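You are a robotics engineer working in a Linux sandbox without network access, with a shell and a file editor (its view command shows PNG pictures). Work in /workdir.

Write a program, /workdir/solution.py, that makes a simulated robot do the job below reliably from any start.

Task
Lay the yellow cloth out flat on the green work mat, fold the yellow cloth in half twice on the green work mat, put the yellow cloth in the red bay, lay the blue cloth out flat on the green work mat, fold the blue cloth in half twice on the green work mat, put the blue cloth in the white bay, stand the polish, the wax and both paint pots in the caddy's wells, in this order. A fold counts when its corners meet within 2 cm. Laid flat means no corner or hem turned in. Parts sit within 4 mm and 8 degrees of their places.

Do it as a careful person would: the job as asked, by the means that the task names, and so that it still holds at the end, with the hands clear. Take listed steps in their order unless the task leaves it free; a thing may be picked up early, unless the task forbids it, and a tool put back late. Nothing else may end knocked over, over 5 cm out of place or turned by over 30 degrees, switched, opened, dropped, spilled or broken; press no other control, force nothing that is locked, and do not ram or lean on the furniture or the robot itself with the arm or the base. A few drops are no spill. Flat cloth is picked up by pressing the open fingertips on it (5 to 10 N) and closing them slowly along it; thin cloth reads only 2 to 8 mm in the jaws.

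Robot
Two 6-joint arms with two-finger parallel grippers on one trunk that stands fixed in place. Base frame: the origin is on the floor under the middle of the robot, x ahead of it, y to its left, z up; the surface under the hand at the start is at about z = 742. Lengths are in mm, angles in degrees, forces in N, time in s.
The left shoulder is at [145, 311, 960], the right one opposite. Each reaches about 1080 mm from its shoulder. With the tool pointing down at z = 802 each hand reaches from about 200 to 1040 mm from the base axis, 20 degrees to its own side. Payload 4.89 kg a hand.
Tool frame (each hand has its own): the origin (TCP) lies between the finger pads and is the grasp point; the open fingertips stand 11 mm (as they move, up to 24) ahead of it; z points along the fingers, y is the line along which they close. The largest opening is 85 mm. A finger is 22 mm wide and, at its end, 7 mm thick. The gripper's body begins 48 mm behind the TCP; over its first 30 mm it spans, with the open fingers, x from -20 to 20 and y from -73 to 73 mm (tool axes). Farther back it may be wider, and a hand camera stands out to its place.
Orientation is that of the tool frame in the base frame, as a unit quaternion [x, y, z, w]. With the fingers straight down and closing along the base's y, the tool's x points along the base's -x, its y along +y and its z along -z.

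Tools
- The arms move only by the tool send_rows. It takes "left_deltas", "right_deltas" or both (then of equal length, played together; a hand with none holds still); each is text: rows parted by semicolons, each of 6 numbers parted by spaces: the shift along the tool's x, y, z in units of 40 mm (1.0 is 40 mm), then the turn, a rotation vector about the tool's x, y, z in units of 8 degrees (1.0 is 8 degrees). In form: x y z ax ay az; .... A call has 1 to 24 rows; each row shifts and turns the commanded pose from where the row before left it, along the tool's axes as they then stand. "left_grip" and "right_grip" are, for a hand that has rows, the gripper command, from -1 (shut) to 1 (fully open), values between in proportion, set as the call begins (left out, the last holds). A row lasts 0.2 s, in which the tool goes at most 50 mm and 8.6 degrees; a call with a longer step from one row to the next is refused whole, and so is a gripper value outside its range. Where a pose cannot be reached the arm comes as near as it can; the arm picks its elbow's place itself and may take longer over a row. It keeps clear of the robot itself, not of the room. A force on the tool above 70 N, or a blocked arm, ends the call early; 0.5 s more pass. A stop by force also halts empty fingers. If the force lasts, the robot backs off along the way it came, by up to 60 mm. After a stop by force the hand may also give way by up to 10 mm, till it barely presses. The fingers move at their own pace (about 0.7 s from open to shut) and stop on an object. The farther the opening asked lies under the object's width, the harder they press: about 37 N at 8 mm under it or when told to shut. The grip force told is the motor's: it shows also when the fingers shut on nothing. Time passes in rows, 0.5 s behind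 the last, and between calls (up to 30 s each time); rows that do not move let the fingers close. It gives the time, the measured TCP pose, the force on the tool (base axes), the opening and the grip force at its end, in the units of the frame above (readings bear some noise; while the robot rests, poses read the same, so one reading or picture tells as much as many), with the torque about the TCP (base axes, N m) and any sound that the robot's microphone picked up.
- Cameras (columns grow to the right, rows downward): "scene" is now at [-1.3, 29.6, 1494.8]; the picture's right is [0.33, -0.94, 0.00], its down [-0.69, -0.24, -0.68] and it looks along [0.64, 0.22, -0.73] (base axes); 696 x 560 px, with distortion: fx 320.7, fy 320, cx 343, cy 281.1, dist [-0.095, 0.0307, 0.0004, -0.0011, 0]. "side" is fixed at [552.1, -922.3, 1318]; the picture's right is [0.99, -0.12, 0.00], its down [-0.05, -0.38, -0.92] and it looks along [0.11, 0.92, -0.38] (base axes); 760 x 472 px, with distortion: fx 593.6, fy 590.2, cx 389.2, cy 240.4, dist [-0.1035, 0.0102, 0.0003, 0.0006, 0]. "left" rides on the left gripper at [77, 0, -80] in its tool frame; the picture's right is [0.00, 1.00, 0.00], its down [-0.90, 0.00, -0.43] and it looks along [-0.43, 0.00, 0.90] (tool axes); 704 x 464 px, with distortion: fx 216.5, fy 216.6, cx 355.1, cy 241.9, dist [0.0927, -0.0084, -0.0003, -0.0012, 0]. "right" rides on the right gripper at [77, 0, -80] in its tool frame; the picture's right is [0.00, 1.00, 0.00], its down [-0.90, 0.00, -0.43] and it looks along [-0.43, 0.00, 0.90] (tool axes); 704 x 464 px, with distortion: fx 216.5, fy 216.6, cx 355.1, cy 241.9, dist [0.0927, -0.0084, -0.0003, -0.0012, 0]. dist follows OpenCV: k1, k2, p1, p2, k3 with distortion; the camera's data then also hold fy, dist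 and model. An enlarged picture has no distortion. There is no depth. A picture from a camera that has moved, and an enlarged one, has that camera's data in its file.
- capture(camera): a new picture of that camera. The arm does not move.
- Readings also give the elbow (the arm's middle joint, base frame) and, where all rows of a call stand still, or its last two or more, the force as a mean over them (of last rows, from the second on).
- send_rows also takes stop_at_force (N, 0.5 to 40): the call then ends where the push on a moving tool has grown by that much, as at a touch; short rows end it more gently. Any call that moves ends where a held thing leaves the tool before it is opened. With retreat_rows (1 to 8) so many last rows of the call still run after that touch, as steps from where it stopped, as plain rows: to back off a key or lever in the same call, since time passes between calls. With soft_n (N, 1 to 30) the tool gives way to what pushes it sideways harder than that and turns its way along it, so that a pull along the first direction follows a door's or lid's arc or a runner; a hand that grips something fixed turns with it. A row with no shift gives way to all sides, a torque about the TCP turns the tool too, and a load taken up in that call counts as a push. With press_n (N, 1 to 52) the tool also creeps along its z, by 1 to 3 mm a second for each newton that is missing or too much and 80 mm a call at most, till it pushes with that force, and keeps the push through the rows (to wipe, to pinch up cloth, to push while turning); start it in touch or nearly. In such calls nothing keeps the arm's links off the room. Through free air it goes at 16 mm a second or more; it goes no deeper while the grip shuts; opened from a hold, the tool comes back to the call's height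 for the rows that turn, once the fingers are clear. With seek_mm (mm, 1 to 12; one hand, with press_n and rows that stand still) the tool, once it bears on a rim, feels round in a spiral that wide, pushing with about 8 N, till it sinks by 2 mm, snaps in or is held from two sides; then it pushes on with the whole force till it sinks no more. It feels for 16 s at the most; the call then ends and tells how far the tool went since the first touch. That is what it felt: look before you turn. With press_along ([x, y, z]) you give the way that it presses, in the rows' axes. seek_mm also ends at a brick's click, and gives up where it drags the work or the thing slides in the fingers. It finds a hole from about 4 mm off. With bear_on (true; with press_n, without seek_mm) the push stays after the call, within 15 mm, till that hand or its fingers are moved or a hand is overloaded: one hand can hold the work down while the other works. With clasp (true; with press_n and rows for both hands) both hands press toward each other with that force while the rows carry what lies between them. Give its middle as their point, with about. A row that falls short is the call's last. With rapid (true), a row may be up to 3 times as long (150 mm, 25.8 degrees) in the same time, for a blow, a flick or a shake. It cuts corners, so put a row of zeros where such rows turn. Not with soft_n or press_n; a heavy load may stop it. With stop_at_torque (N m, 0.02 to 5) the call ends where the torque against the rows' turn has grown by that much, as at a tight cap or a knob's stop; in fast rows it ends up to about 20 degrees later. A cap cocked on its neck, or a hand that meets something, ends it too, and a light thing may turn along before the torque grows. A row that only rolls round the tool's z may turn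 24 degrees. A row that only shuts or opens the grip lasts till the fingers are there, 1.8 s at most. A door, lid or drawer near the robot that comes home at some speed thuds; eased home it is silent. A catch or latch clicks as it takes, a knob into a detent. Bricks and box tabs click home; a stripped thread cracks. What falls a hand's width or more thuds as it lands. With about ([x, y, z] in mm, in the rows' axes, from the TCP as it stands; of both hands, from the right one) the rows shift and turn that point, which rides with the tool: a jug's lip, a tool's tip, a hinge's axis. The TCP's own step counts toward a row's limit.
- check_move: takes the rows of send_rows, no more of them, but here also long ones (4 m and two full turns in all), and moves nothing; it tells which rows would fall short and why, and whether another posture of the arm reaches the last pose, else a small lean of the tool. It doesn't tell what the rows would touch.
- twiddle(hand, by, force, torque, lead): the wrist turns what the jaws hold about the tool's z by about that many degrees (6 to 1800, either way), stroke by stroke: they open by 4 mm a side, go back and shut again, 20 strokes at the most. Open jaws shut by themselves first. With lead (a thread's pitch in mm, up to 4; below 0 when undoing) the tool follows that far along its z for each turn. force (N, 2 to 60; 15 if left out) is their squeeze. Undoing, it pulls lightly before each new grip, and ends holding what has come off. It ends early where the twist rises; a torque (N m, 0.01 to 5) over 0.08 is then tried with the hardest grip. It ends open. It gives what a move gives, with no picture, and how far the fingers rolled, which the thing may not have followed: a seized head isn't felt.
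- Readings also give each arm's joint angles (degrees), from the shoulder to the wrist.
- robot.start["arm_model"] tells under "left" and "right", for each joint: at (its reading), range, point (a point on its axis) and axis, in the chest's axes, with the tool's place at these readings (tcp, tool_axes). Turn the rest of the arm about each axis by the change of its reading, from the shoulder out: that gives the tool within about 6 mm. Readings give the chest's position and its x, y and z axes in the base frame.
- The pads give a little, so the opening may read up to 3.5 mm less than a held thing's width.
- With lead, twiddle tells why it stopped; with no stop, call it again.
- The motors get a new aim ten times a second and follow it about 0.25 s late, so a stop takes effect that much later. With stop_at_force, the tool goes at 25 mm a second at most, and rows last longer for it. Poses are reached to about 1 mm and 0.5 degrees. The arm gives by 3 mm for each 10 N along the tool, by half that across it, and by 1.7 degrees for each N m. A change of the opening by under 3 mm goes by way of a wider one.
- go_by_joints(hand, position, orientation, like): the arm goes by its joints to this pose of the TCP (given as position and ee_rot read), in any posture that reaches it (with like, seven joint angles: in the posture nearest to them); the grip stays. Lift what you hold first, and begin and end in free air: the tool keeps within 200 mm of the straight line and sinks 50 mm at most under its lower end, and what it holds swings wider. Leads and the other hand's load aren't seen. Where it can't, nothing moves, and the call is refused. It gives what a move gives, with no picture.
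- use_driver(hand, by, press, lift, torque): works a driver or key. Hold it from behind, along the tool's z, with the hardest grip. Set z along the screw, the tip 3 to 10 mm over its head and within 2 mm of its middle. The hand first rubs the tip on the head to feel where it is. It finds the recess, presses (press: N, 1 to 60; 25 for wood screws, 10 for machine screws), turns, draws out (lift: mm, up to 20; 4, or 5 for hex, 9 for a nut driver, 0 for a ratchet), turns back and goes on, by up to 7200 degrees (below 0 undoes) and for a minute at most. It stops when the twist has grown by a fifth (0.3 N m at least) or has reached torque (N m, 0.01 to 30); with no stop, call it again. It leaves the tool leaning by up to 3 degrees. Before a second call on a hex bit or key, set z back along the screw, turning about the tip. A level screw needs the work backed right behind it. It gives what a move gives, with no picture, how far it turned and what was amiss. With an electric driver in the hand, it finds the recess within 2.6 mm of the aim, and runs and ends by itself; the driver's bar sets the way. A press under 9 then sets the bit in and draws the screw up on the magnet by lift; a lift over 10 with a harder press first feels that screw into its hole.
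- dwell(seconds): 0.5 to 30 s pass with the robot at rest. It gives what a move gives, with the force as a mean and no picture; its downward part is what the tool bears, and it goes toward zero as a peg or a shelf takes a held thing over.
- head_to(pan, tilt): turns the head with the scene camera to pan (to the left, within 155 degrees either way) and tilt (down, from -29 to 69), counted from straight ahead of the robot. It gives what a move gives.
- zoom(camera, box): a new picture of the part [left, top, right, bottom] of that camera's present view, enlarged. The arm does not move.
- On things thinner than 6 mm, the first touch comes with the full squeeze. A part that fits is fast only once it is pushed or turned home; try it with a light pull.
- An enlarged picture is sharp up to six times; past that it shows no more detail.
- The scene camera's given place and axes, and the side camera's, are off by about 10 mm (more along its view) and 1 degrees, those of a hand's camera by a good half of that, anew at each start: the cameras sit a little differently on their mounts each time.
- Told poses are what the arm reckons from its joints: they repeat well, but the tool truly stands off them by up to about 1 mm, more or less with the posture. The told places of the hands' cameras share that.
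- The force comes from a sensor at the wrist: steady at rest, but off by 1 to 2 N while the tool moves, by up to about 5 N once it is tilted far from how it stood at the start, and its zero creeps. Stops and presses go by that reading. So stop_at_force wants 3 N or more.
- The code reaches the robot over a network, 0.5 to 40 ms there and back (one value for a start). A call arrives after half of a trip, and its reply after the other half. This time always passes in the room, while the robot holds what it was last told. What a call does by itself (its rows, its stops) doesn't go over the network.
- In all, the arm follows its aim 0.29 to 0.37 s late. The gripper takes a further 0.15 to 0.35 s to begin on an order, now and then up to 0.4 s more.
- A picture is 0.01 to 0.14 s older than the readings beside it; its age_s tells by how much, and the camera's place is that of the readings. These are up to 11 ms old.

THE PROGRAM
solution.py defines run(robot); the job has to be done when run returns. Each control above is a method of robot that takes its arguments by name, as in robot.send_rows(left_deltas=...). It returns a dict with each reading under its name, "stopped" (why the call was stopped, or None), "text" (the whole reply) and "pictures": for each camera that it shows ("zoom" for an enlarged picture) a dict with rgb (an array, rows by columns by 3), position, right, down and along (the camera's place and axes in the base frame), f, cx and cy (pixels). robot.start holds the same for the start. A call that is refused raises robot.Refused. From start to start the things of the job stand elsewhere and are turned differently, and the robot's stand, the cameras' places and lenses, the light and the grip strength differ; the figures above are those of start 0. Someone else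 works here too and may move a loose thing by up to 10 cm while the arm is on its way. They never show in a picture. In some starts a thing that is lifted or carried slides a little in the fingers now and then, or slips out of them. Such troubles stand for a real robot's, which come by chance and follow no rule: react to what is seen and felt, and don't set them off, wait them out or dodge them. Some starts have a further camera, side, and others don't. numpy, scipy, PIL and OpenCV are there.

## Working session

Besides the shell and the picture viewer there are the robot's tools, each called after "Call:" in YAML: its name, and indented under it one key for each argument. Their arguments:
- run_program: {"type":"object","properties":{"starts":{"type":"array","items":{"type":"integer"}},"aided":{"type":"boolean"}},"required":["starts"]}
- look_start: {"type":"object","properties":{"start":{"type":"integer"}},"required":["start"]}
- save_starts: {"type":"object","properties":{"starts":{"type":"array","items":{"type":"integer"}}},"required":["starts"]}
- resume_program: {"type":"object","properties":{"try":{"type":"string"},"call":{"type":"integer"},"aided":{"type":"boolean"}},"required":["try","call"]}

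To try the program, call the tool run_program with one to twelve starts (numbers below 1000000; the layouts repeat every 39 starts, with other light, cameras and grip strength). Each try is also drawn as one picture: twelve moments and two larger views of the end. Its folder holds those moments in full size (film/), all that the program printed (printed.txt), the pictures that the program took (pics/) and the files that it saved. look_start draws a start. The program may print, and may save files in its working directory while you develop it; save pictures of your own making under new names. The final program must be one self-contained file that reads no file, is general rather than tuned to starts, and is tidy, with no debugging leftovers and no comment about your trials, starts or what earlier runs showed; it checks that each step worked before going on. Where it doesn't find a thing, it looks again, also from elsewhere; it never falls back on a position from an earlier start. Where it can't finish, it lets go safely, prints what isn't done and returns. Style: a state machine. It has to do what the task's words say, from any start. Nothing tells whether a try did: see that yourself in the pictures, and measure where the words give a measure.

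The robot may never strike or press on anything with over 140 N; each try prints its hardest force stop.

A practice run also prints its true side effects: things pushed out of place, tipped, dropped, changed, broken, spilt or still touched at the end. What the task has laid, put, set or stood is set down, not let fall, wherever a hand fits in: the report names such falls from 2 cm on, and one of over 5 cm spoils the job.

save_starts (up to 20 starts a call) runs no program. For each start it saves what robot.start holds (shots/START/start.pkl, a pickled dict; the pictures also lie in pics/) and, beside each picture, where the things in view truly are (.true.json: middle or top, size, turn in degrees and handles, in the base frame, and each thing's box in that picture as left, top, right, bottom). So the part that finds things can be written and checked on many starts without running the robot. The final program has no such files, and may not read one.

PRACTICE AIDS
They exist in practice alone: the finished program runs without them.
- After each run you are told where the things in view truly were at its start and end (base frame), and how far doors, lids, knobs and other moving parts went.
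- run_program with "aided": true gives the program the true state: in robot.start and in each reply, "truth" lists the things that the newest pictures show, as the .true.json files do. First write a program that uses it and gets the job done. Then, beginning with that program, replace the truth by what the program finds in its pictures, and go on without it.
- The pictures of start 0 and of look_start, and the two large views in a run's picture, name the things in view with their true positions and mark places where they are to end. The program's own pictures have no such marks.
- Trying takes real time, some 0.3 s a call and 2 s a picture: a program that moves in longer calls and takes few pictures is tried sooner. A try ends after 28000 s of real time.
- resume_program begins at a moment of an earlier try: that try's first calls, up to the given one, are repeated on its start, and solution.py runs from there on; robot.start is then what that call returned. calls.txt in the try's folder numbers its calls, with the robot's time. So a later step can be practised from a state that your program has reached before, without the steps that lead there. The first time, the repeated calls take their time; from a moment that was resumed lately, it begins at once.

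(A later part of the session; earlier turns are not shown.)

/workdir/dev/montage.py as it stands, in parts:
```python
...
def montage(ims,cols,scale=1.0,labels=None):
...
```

View /tmp/m.png

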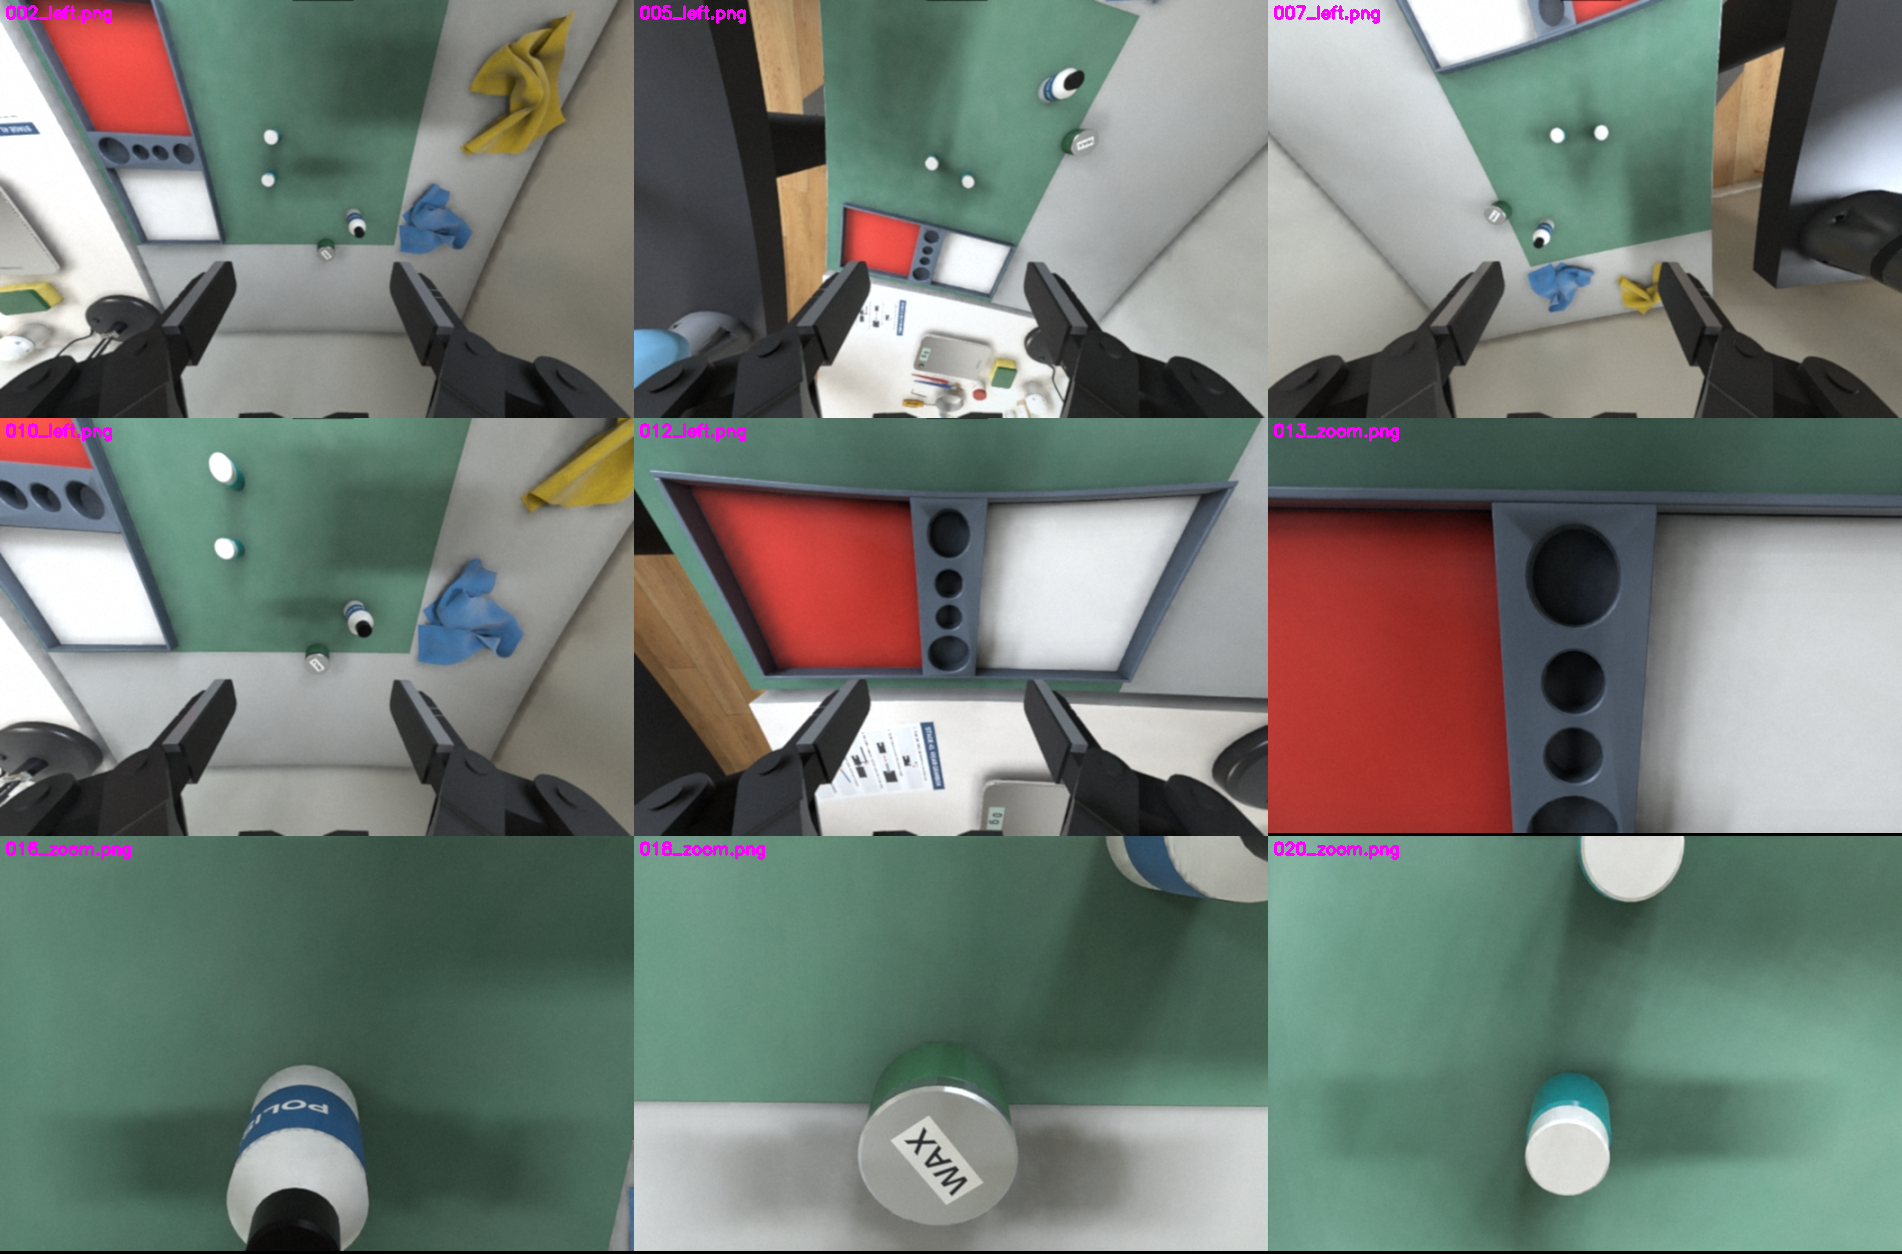

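```bash
cd /workdir && ls && ls src dev runs && cat src/a_core.py
```

```text
dev
pics
runs
shots
solution.py
src
start0
dev:
dbg.py
e1.py
e2.py
e3.py
e4.py
e5.py
e6.py
kin.py
last.sh
lib0.py
lib1.py
montage.py
tab.py
tab2.py
tail.sh
vis.py

runs:
003_start6
004_start6
005_start34
005_start38
005_start6
006_start6
007_start6
008_start6
009_start6
010_start0
010_start12
010_start2
010_start23
010_start3
010_start30
010_start31
010_start37
010_start5
010_start7
010_start8
010_start9

src:
a_core.py
import itertools

import cv2
import numpy as np
from scipy.optimize import least_squares
from scipy.spatial.transform import Rotation

LEFT, RIGHT = "left", "right"
HANDS = (LEFT, RIGHT)
MAT_Z = 742.0
MAT_HALF = np.array([223.0, 305.0])
TIP = 24.0                      # the shut fingertips' lead over the TCP


# ---------------------------------------------------------------- geometry

def norm(v):
    return float(np.linalg.norm(v))


def unit(v):
    return np.asarray(v, float) / max(norm(v), 1e-9)


def bearing(v):
    return float(np.degrees(np.arctan2(v[1], v[0])))


def heading(degrees):
    return np.array([np.cos(np.radians(degrees)), np.sin(np.radians(degrees))])


def across(v):
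    """The plane vector turned by a quarter turn to the left."""
    return np.array([-v[1], v[0]])


def wrap(degrees, period=360.0):
    return (degrees + period / 2) % period - period / 2


def turned(points, degrees):
    x = heading(degrees)
    return np.asarray(points, float) @ np.array([x, across(x)])


def at_height(points, height):
    """Plane points as points in space, so high over the mat."""
    points = np.asarray(points, float)
    z = np.broadcast_to(MAT_Z + height, points.shape[:-1])
    return np.concatenate([points, z[..., None]], axis=-1)


def pose(xy, height, yaw=0.0, pitch=0.0, roll=0.0):
    """A hand's pose: the place of the shut fingertips, their height over the mat, and angles.

    At yaw 0 the fingers close along y and the camera is on the robot's side. Pitch swings the
    fingertips forward about the closing line, roll swings them to the left along it.
    """
    return np.array([xy[0], xy[1], height, yaw, pitch, roll], float)


def raised(p, by):
    return p + np.array([0, 0, by, 0, 0, 0])


def shifted(p, by):
    return p + np.array([by[0], by[1], 0, 0, 0, 0])


DOWNWARD = np.diag([-1.0, 1.0, -1.0])


def tool_frame(p):
    """The TCP and the tool's axes for a pose."""
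    axes = Rotation.from_euler("ZYX", [p[3], -p[4], p[5]], degrees=True).as_matrix() @ DOWNWARD
    return at_height(p[:2], p[2]) - TIP * axes[:, 2], axes


def tip_retreat(opening):
    """How far the fingertips stand behind their shut place at this opening."""
    return float(np.interp(opening, [0, 25, 40, 60, 85], [0, 0.1, 1.4, 4.8, 13]))


def arm_shape(hand, p):
    """The arm's azimuth, its stretch from shoulder to wrist, and the wrist housing's place."""
    side = 1 if hand == LEFT else -1
    shoulder = np.array([60.0, 420.0 * side, 960.0])
    tcp, axes = tool_frame(p)
    wrist = tcp - 242 * axes[:, 2] - shoulder
    azimuth = bearing(wrist) + side * np.degrees(np.arcsin(134 / max(norm(wrist[:2]), 134)))
    lateral = np.append(heading(azimuth + 90), 0)
    housing = wrist + 134 * side * lateral - 100 * unit(np.cross(axes[:, 2], lateral))
    return azimuth, norm(housing), shoulder + housing


# ---------------------------------------------------------------- the arms

class Setback(Exception):
    """A step did not come off; the job goes on from a fresh look."""


class Slipped(Setback):
    """What a hand held has left it."""


class Arms:
    """Moves the hands through poses and keeps the newest readings."""

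    def __init__(self, robot):
        self.robot = robot
        self.readings = dict(robot.start)
        self.wall_y = np.inf

    def width(self, hand):
        return self.readings[hand + "_width"]

    def force(self, hand):
        return np.array(self.readings[hand + "_wrist_force"], float)

    def pose(self, hand):
        axes = Rotation.from_quat(self.readings[hand + "_ee_rot"]).as_matrix()
        tips = np.array(self.readings[hand + "_position"]) + TIP * axes[:, 2]
        yaw, nod, roll = Rotation.from_matrix(axes @ DOWNWARD).as_euler("ZYX", degrees=True)
        p = pose(tips, tips[2] - MAT_Z, yaw, -nod, roll)
        azimuth = arm_shape(hand, p)[0]
        p[3] = azimuth + wrap(yaw - azimuth)
        return p

    def reaches(self, hand, p):
        """Whether the arm gets to the pose, with wrist, fingers and camera clear of the wall."""
        azimuth, stretch, housing = arm_shape(hand, p)
        tcp, axes = tool_frame(p)
        outermost = max(housing[1] + 75, (tcp + axes @ [90, 0, -90])[1] + 40,
                        (tcp - 242 * axes[:, 2])[1] + 70, tcp[1] + 80)
        return 150 < stretch < 805 and abs(p[3] - azimuth) < 160 and outermost < self.wall_y

    def follow(self, stations, step=45.0, opening=None, rest=1, **options):
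        """Takes the hands through stations ({hand: pose}, optionally with its own "step").

        Returns why the robot stopped early, if that was asked for; other stops are setbacks.
        """
        hands = [h for h in HANDS if any(h in station for station in stations)]
        tracks = {h: [self.pose(h)] for h in hands}
        for station in stations:
            ends = {h: (tracks[h][-1], station.get(h, tracks[h][-1])) for h in hands}
            count = max(max(norm(b[:3] - a[:3]) / station.get("step", step),
                            np.abs(b[3:] - a[3:]).sum() / 8.4) for a, b in ends.values())
            for h, (a, b) in ends.items():
                tracks[h].extend(np.linspace(a, b, int(count) + 2)[1:])
        rows = {h: self._rows(track + [track[-1]] * rest) for h, track in tracks.items()}
        return self._send(rows, opening, options)

    def move(self, hand, *poses, **options):
        return self.follow([{hand: p} for p in poses], **options)

    def stay(self, hands, rows=1, opening=None, **options):
        """Holds still, while the fingers move or the tool presses."""
        return self._send({h: [np.zeros(6)] * rows for h in hands}, opening, options)

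    @staticmethod
    def _rows(track):
        frames = [tool_frame(p) for p in track]
        return [np.r_[axes.T @ (to - tcp) / 40,
                      Rotation.from_matrix(axes.T @ to_axes).as_rotvec(degrees=True) / 8]
                for (tcp, axes), (to, to_axes) in zip(frames, frames[1:])]

    def _send(self, rows, opening, options):
        for first in range(0, len(next(iter(rows.values()))), 24):
            call = dict(options)
            for hand, own in rows.items():
                call[hand + "_deltas"] = "; ".join(" ".join(f"{v:.4f}" for v in row)
                                                   for row in own[first:first + 24])
                if opening is not None:
                    call[hand + "_grip"] = float(np.clip(opening / 42.5 - 1, -1, 1))
            reply = self.robot.send_rows(**call)
            self.readings.update(reply)
            why = reply["stopped"]
            if why and "as was asked" in why:
                return why
            if why:
                raise (Slipped if "left the tool" in why else Setback)(why)
        return None


# ---------------------------------------------------------------- pictures

class View:
    """A picture with its camera; mount corrects the told place and axes (mm, degrees)."""

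    def __init__(self, picture, mount=np.zeros(6)):
        self.picture = picture
        told = np.column_stack([picture["right"], picture["down"], picture["along"]])
        self.place = np.asarray(picture["position"]) + told @ mount[:3]
        self.axes = told @ Rotation.from_rotvec(mount[3:], degrees=True).as_matrix()
        self.focal = np.array([picture["f"], picture.get("fy", picture["f"])])
        self.centre = np.array([picture["cx"], picture["cy"]])
        self.dist = np.asarray(picture.get("dist", np.zeros(5)), float)
        self.rgb = np.ascontiguousarray(picture["rgb"])
        self.size = np.array(self.rgb.shape[1::-1])

    def _distort(self, ideal):
        k1, k2, p1, p2, k3 = self.dist
        x, y = ideal[..., 0], ideal[..., 1]
        r2 = np.minimum(x * x + y * y, 5.0)
        gain = 1 + r2 * (k1 + r2 * (k2 + r2 * k3))
        return np.stack([x * gain + 2 * p1 * x * y + p2 * (r2 + 2 * x * x),
                         y * gain + 2 * p2 * x * y + p1 * (r2 + 2 * y * y)], axis=-1)

    def pixels(self, points):
        local = (np.asarray(points, float) - self.place) @ self.axes
        ideal = np.clip(local[..., :2] / np.maximum(local[..., 2:], 1e-3), -20, 20)
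        return self._distort(ideal) * self.focal + self.centre

    def ground(self, pixels, height=0.0):
        """Where the pixels' rays meet the level so high over the mat."""
        seen = (np.asarray(pixels, float) - self.centre) / self.focal
        ideal = seen.copy()
        for _ in range(12 if self.dist.any() else 0):
            ideal += 0.8 * (seen - self._distort(ideal))
        rays = ideal @ self.axes[:, :2].T + self.axes[:, 2]
        drop = np.minimum(rays[..., 2:], -1e-3)
        return self.place[:2] + rays[..., :2] * (MAT_Z + height - self.place[2]) / drop

    def sample(self, points, image=None, outside=0):
        """The picture's values (or those of an image like it) at a 2-D array of points."""
        uv = self.pixels(points).astype(np.float32)
        return cv2.remap(self.rgb if image is None else image, uv[..., 0], uv[..., 1],
                         cv2.INTER_LINEAR, borderValue=outside)
```

```bash
cd /workdir && cat dev/dbg.py dev/e6.py dev/vis.py dev/montage.py dev/tail.sh dev/last.sh; ls runs/010_start0
```

```text
import pickle, time
np.set_printoptions(suppress=True, precision=1, linewidth=200)
class Spy:
    """dev wrapper: counts calls, keeps truth, saves pictures"""
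    def __init__(s, robot):
        s._r=robot; s.start=robot.start; s.Refused=robot.Refused; s.calls=0; s.truth={}; s.last=dict(robot.start); s.pots=[]
        s._note(robot.start,'start')
        if 'left_position' not in s.start:
            s.start=dict(s.dwell(seconds=0.5))
    def _note(s,rep,name):
        s.last.update(rep)
        T=rep.get('truth') or []
        for t in T: s.truth[t['name']]=t
        if T: s.pots=[t for t in T if t['name']=='paint pot'] or s.pots
        for c,p in (rep.get('pictures') or {}).items():
            d=dict(p); d['rgb']=cv2.imencode('.png',np.ascontiguousarray(p['rgb'][...,::-1]))[1]
            d['truth']=dict(s.truth); d['pots']=s.pots; d['tag']=getattr(s,'tag','') if 'tag' in s.__dict__ else ''
            d['readings']={k:v for k,v in s.last.items() if k.startswith(('left_','right_','time'))}
            pickle.dump(d,open(f'c{s.calls:04d}_{c}.pkl','wb'))
    def __getattr__(s,n):
        f=getattr(s._r,n)
        def g(**kw):
            rep=f(**kw); s.calls+=1; s._note(rep,n); return rep
        return g
    def st(s,h,tag=''):
        L=s.last; print(tag,'c',s.calls,'t',L['time_s'],h[0],L[h+'_position'],'F',L[h+'_wrist_force'],'w',L[h+'_width'])
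    def cl(s,n='yellow cloth',tag=''):
        t=s.truth[n]; print('   ',tag,'c',s.calls,np.array(t['own_corners']).astype(int).tolist(),t['lies_open'],t['top_z']); return np.array(t['own_corners'])
def run(robot):
    S=Spy(robot); A=Arms(S); m=np.array(S.truth['green work mat']['top'][:2])
    A.follow([{RIGHT:pose([400,-400],200,60),LEFT:pose(m+[30,120],320,0)}])
    S.capture(camera='left')
    for p in (pose(m+[20,40],320,-75),pose(m+[20,90],320,75),pose(m+[120,140],220,0)):
        A.move(LEFT,p); print(A.pose(LEFT)-p, A.reaches(LEFT,p), arm_shape(LEFT,p)[:2], S.last['left_joint angles'])
        S.capture(camera='left')
    p=pose(m+[13,-192]+np.array([0,-20]),110,-90)
    A.move(LEFT,p); S.capture(camera='left'); S.zoom(camera='left',box=[190,40,520,260])
    for t in [S.truth['polish bottle'],S.truth['wax tin'],S.pots[0]]:
        p=pose(t['centre'],105,0)
        if not A.reaches(LEFT,p): p[4]=20
        A.move(LEFT,p); S.zoom(camera='left',box=[250,130,460,270])
import numpy as np,cv2
def project(p,P):
    P=np.asarray(P,float)-p['position']; x=P@p['right'];y=P@p['down'];z=P@p['along'];x=x/z;y=y/z
    if 'dist' in p:
        k1,k2,p1,p2,k3=p['dist'];r=x*x+y*y;k=1+k1*r+k2*r*r+k3*r**3
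        x,y=x*k+2*p1*x*y+p2*(r+2*x*x),y*k+p1*(r+2*y*y)+2*p2*x*y
    return np.stack([x*p['f']+p['cx'],y*p.get('fy',p['f'])+p['cy']],-1)
def ortho(p,c,half,z,s=1.0):
    # rows: x, cols: y
    hx,hy=(half,half) if np.isscalar(half) else half
    X,Y=np.meshgrid(np.arange(-hx,hx,s)+c[0],np.arange(-hy,hy,s)+c[1],indexing='ij')
    uv=project(p,np.stack([X,Y,np.full_like(X,z)],-1)).astype(np.float32)
    return cv2.remap(np.ascontiguousarray(p['rgb'][...,::-1]),uv[...,0],uv[...,1],cv2.INTER_CUBIC)
import sys,cv2,numpy as np
def montage(ims,cols,scale=1.0,labels=None):
    ims=[cv2.resize(i,None,fx=scale,fy=scale,interpolation=cv2.INTER_AREA if scale<1 else cv2.INTER_CUBIC) if scale!=1 else i.copy() for i in ims]
    h=max(i.shape[0] for i in ims);w=max(i.shape[1] for i in ims)
    rows=(len(ims)+cols-1)//cols
    M=np.zeros((rows*h,cols*w,3),np.uint8)
    for k,i in enumerate(ims):
        if i.ndim==2:i=cv2.cvtColor(i,cv2.COLOR_GRAY2BGR)
        if labels: cv2.putText(i,str(labels[k]),(5,18),0,0.55,(255,0,255),2)
        M[k//cols*h:k//cols*h+i.shape[0],k%cols*w:k%cols*w+i.shape[1]]=i
    return M
if __name__=='__main__':
    out,cols,scale=sys.argv[1],int(sys.argv[2]),float(sys.argv[3])
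    fs=sys.argv[4:]
    cv2.imwrite(out,montage([cv2.imread(f) for f in fs],cols,scale,[f[-28:] for f in fs]))
#!/bin/bash
# usage: tail.sh n cols scale [run]
r=${4:-$(ls /workdir/runs | tail -1)}; cd /workdir/runs/$r/pics; python3 /workdir/dev/montage.py /tmp/m.png $2 $3 $(ls *.png | sort -n | tail -$1); date
#!/bin/bash
# usage: last.sh rundir cols scale [sed-range]
cd /workdir/runs/$1/pics
python3 /workdir/dev/montage.py /tmp/m.png $2 $3 $(ls *.png | sort -n | grep -v '^000_' | sed -n "${4:-1,999p}")
c0000_left.pkl
c0000_right.pkl
c0000_scene.pkl
c0000_side.pkl
c0002_left.pkl
c0004_left.pkl
c0006_left.pkl
c0008_left.pkl
c0010_left.pkl
c0011_zoom.pkl
c0013_zoom.pkl
c0015_zoom.pkl
c0017_zoom.pkl
calls.txt
film
film.png
pics
printed.txt
solution.py
```

```bash
cd /workdir && cat > dev/io.py <<'E'
E
rm dev/io.py; cat > dev/ld.py <<'E'
import pickle,cv2,numpy as np,glob
def load(f):
    d=pickle.load(open(f,'rb')); d['rgb']=cv2.imdecode(d['rgb'],1)[...,::-1].copy(); return d
def pics(run,pat='c*'):
    return [load(f) for f in sorted(glob.glob(f'/workdir/runs/{run}/{pat}.pkl'))]
E
python3 - <<'E'
import sys; sys.path.insert(0,'dev')
from ld import *; from montage import montage
P=pics('010_start0')
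cv2.imwrite('/tmp/m.png',montage([p['rgb'][...,::-1] for p in P[2:3]+P[4:]],3,0.9))
print(P[4]['truth'].keys()); print(P[4]['truth'])
E
```

```text
dict_keys(['yellow cloth', 'green work mat', 'red bay', 'blue cloth', 'white bay', 'polish bottle', 'wax tin', 'paint pot', 'polishing caddy', 'instruction sheet', 'parts scale tare button'])
{'yellow cloth': {'name': 'yellow cloth', 'centre': [619.0, 624.0, 757.0], 'corners': [[698.0, 563.0, 745.0], [636.0, 687.0, 751.0], [554.0, 681.0, 745.0], [647.0, 536.0, 743.0]], 'top_z': 788.0, 'own_corners': [[560.0, 692.0, 741.0], [588.0, 608.0, 741.0], [656.0, 532.0, 741.0], [615.0, 626.0, 762.0]], 'lies_open': 0.23}, 'green work mat': {'name': 'green work mat', 'top': [690.0, 195.0, 742.0], 'size': [610.0, 446.0], 'yaw': -90.0}, 'red bay': {'name': 'red bay', 'top': [589.0, 3.0, 746.0], 'size': [166.0, 166.0], 'yaw': -90.0}, 'blue cloth': {'name': 'blue cloth', 'centre': [834.0, 586.0, 755.0], 'corners': [[963.0, 546.0, 741.0], [925.0, 649.0, 752.0], [729.0, 586.0, 747.0], [732.0, 544.0, 748.0]], 'top_z': 787.0, 'own_corners': [[729.0, 586.0, 747.0], [820.0, 567.0, 743.0], [963.0, 546.0, 741.0], [814.0, 678.0, 742.0]], 'lies_open': 0.32}, 'white bay': {'name': 'white bay', 'top': [817.0, 3.0, 746.0], 'size': [166.0, 166.0], 'yaw': -90.0}, 'polish bottle': {'name': 'polish bottle', 'centre': [781.0, 345.0, 786.0], 'size': [33.0, 33.0, 88.0], 'yaw': -105.0, 'tilt': 0, 'foot_top_z': [742.0, 830.0]}, 'wax tin': {'name': 'wax tin', 'centre': [694.0, 208.0, 760.0], 'size': [44.0, 44.0, 36.0], 'yaw': 8.0, 'tilt': 0, 'foot_top_z': [742.0, 778.0]}, 'paint pot': {'name': 'paint pot', 'centre': [699.0, 417.0, 762.0], 'size': [25.0, 25.0, 40.0], 'yaw': 98.0, 'tilt': 0, 'foot_top_z': [742.0, 782.0]}, 'polishing caddy': {'name': 'polishing caddy',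 'centre': [703.0, 3.0, 752.0], 'size': [176.0, 404.0, 20.0], 'yaw': -90.0, 'tilt': 0, 'foot_top_z': [742.0, 762.0]}, 'instruction sheet': {'name': 'instruction sheet', 'centre': [585.0, -250.0, 750.0], 'corners': [[697.0, -313.0, 750.0], [682.0, -165.0, 750.0], [473.0, -187.0, 750.0], [488.0, -335.0, 750.0]], 'top_z': 751.0, 'own_corners': [[473.0, -187.0, 750.0], [488.0, -335.0, 750.0], [697.0, -313.0, 750.0], [682.0, -165.0, 750.0]], 'lies_open': 1.0}, 'parts scale tare button': {'name': 'parts scale tare button', 'centre': [779.0, -405.0, 769.0], 'handles': [[779.0, -405.0, 771.0]], 'moves': 'slides', 'axis': [0.0, 0.0, -1.0], 'now': -0.0, 'shut_open': [0.0, 2.0]}}
```

View /tmp/m.png

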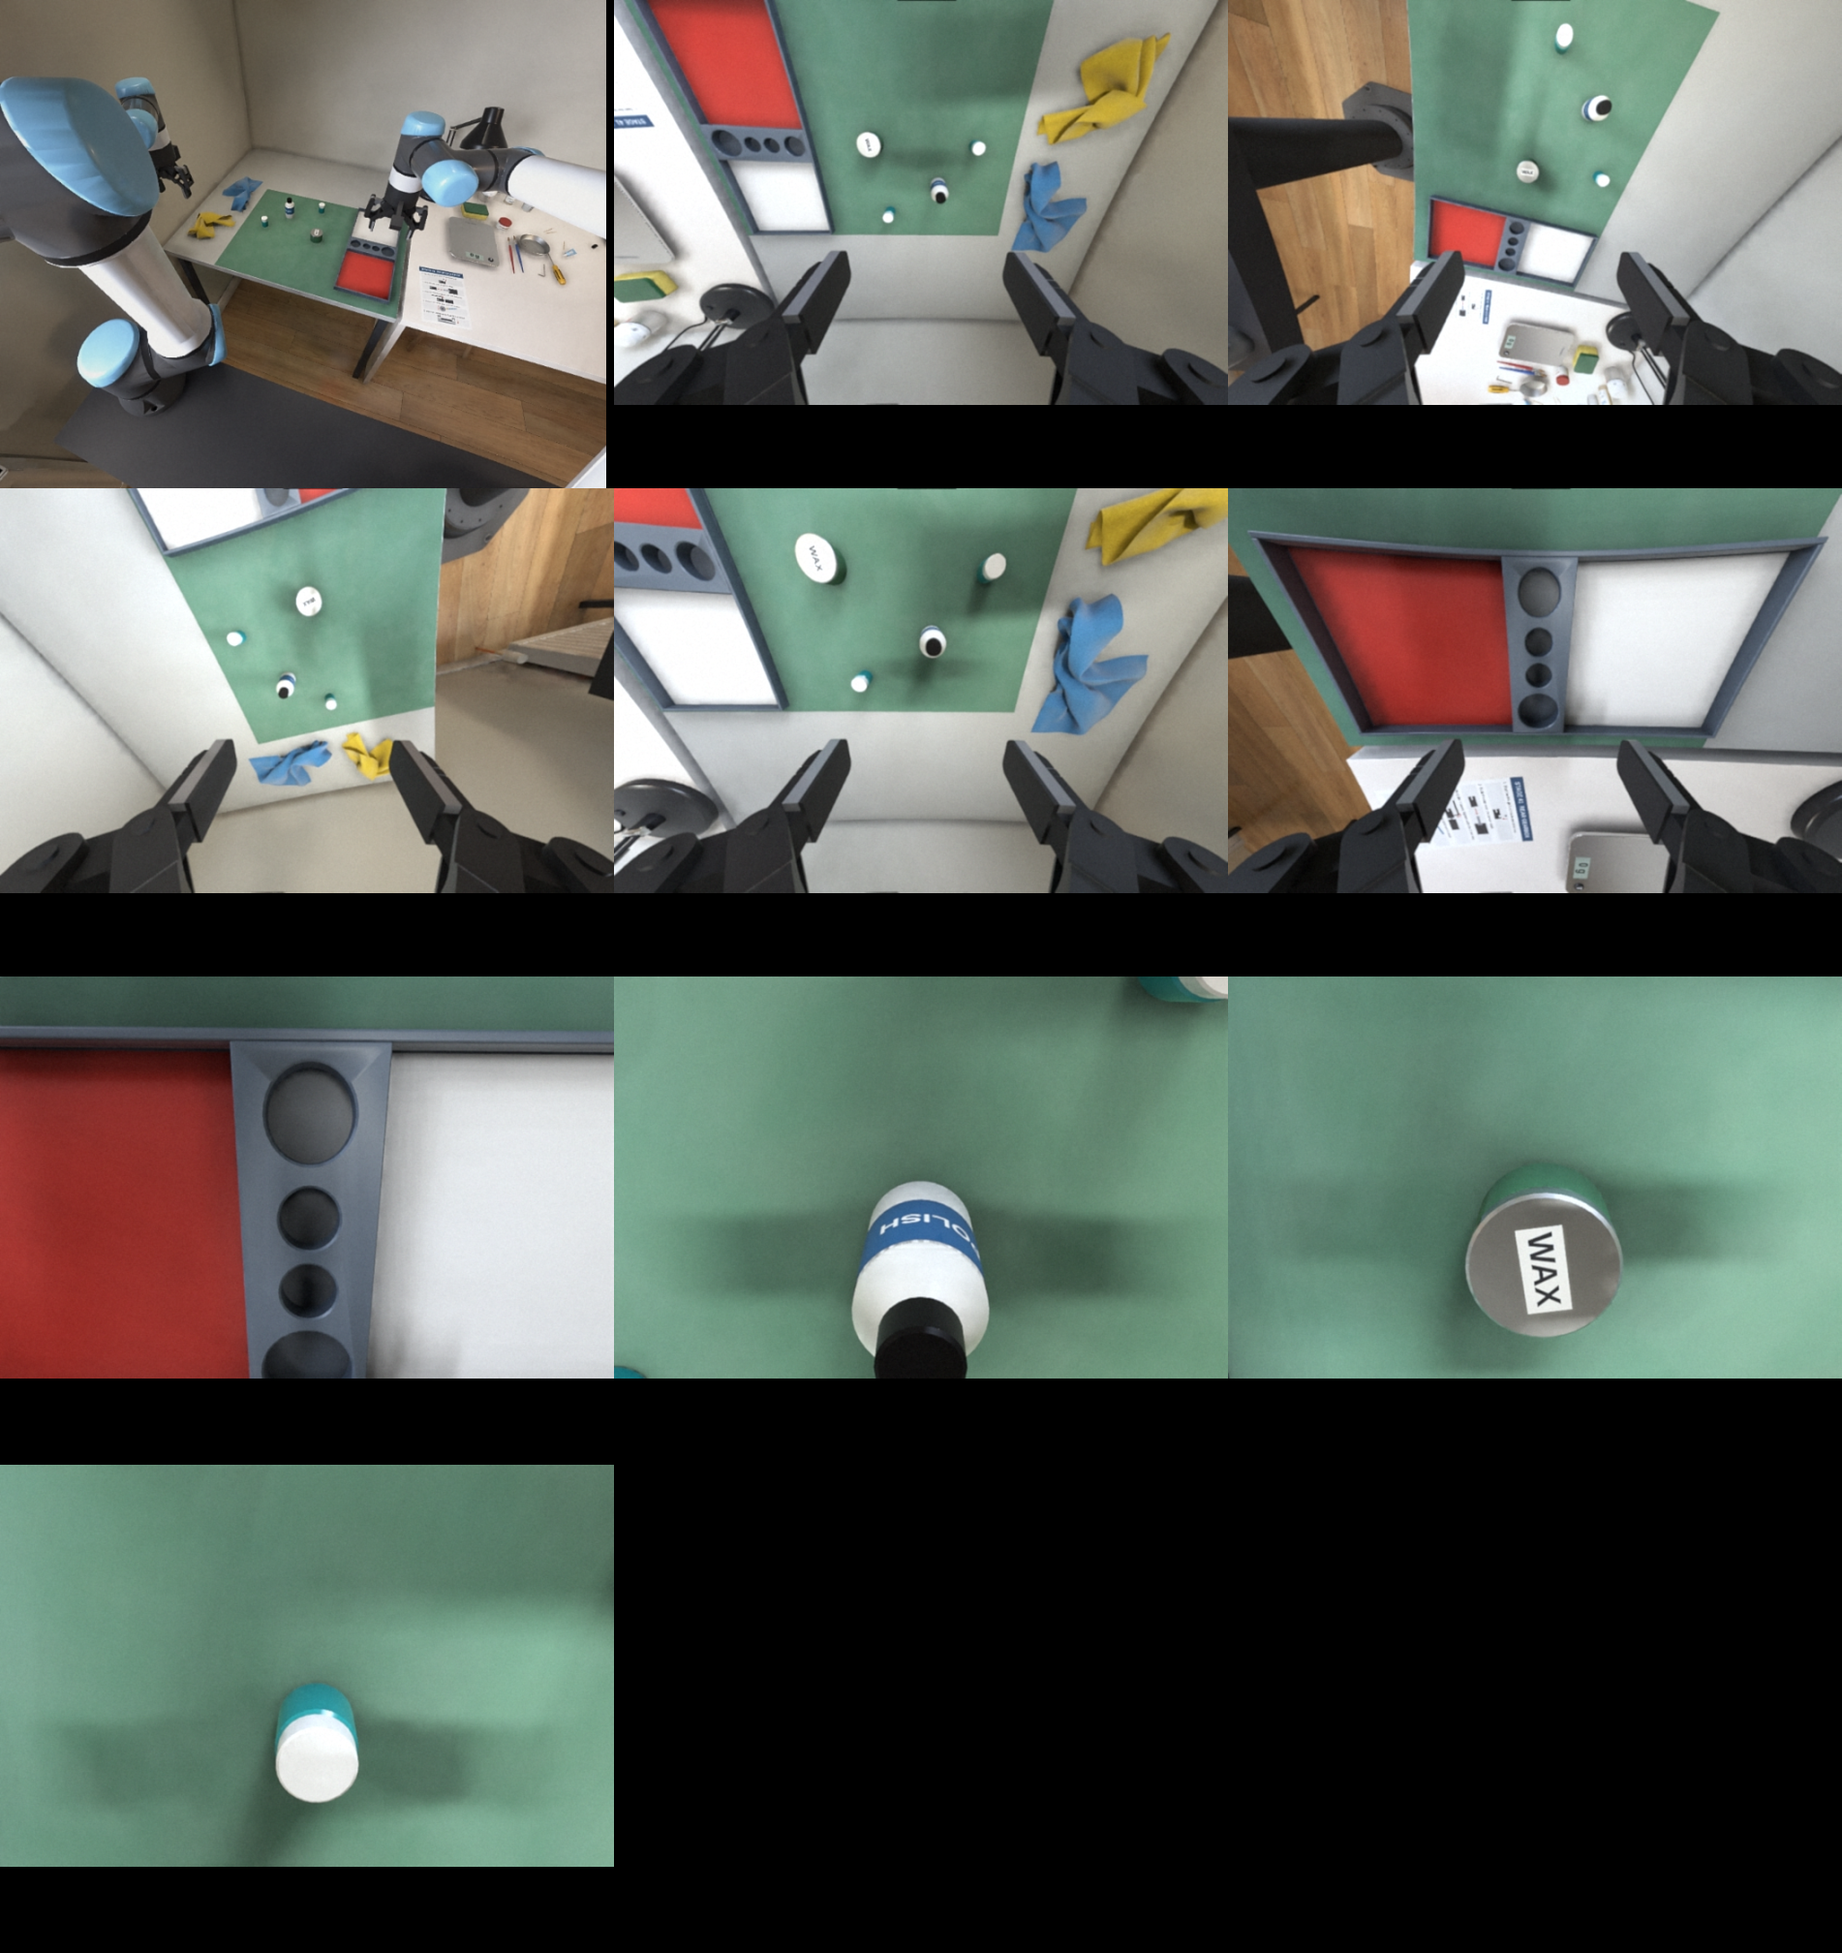

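```bash
cd /workdir && python3 - <<'E'
import sys; sys.path.insert(0,'dev')
from ld import *; from montage import montage
import os
R=sorted([r for r in os.listdir('runs') if r.startswith('010')])
ims=[]
for r in R:
    P=pics(r,'c*left'); ims.append(P[1]['rgb'][:300,:,::-1])
cv2.imwrite('/tmp/m.png',montage(ims,3,0.9,R))
E
```

```text
(no output)
```

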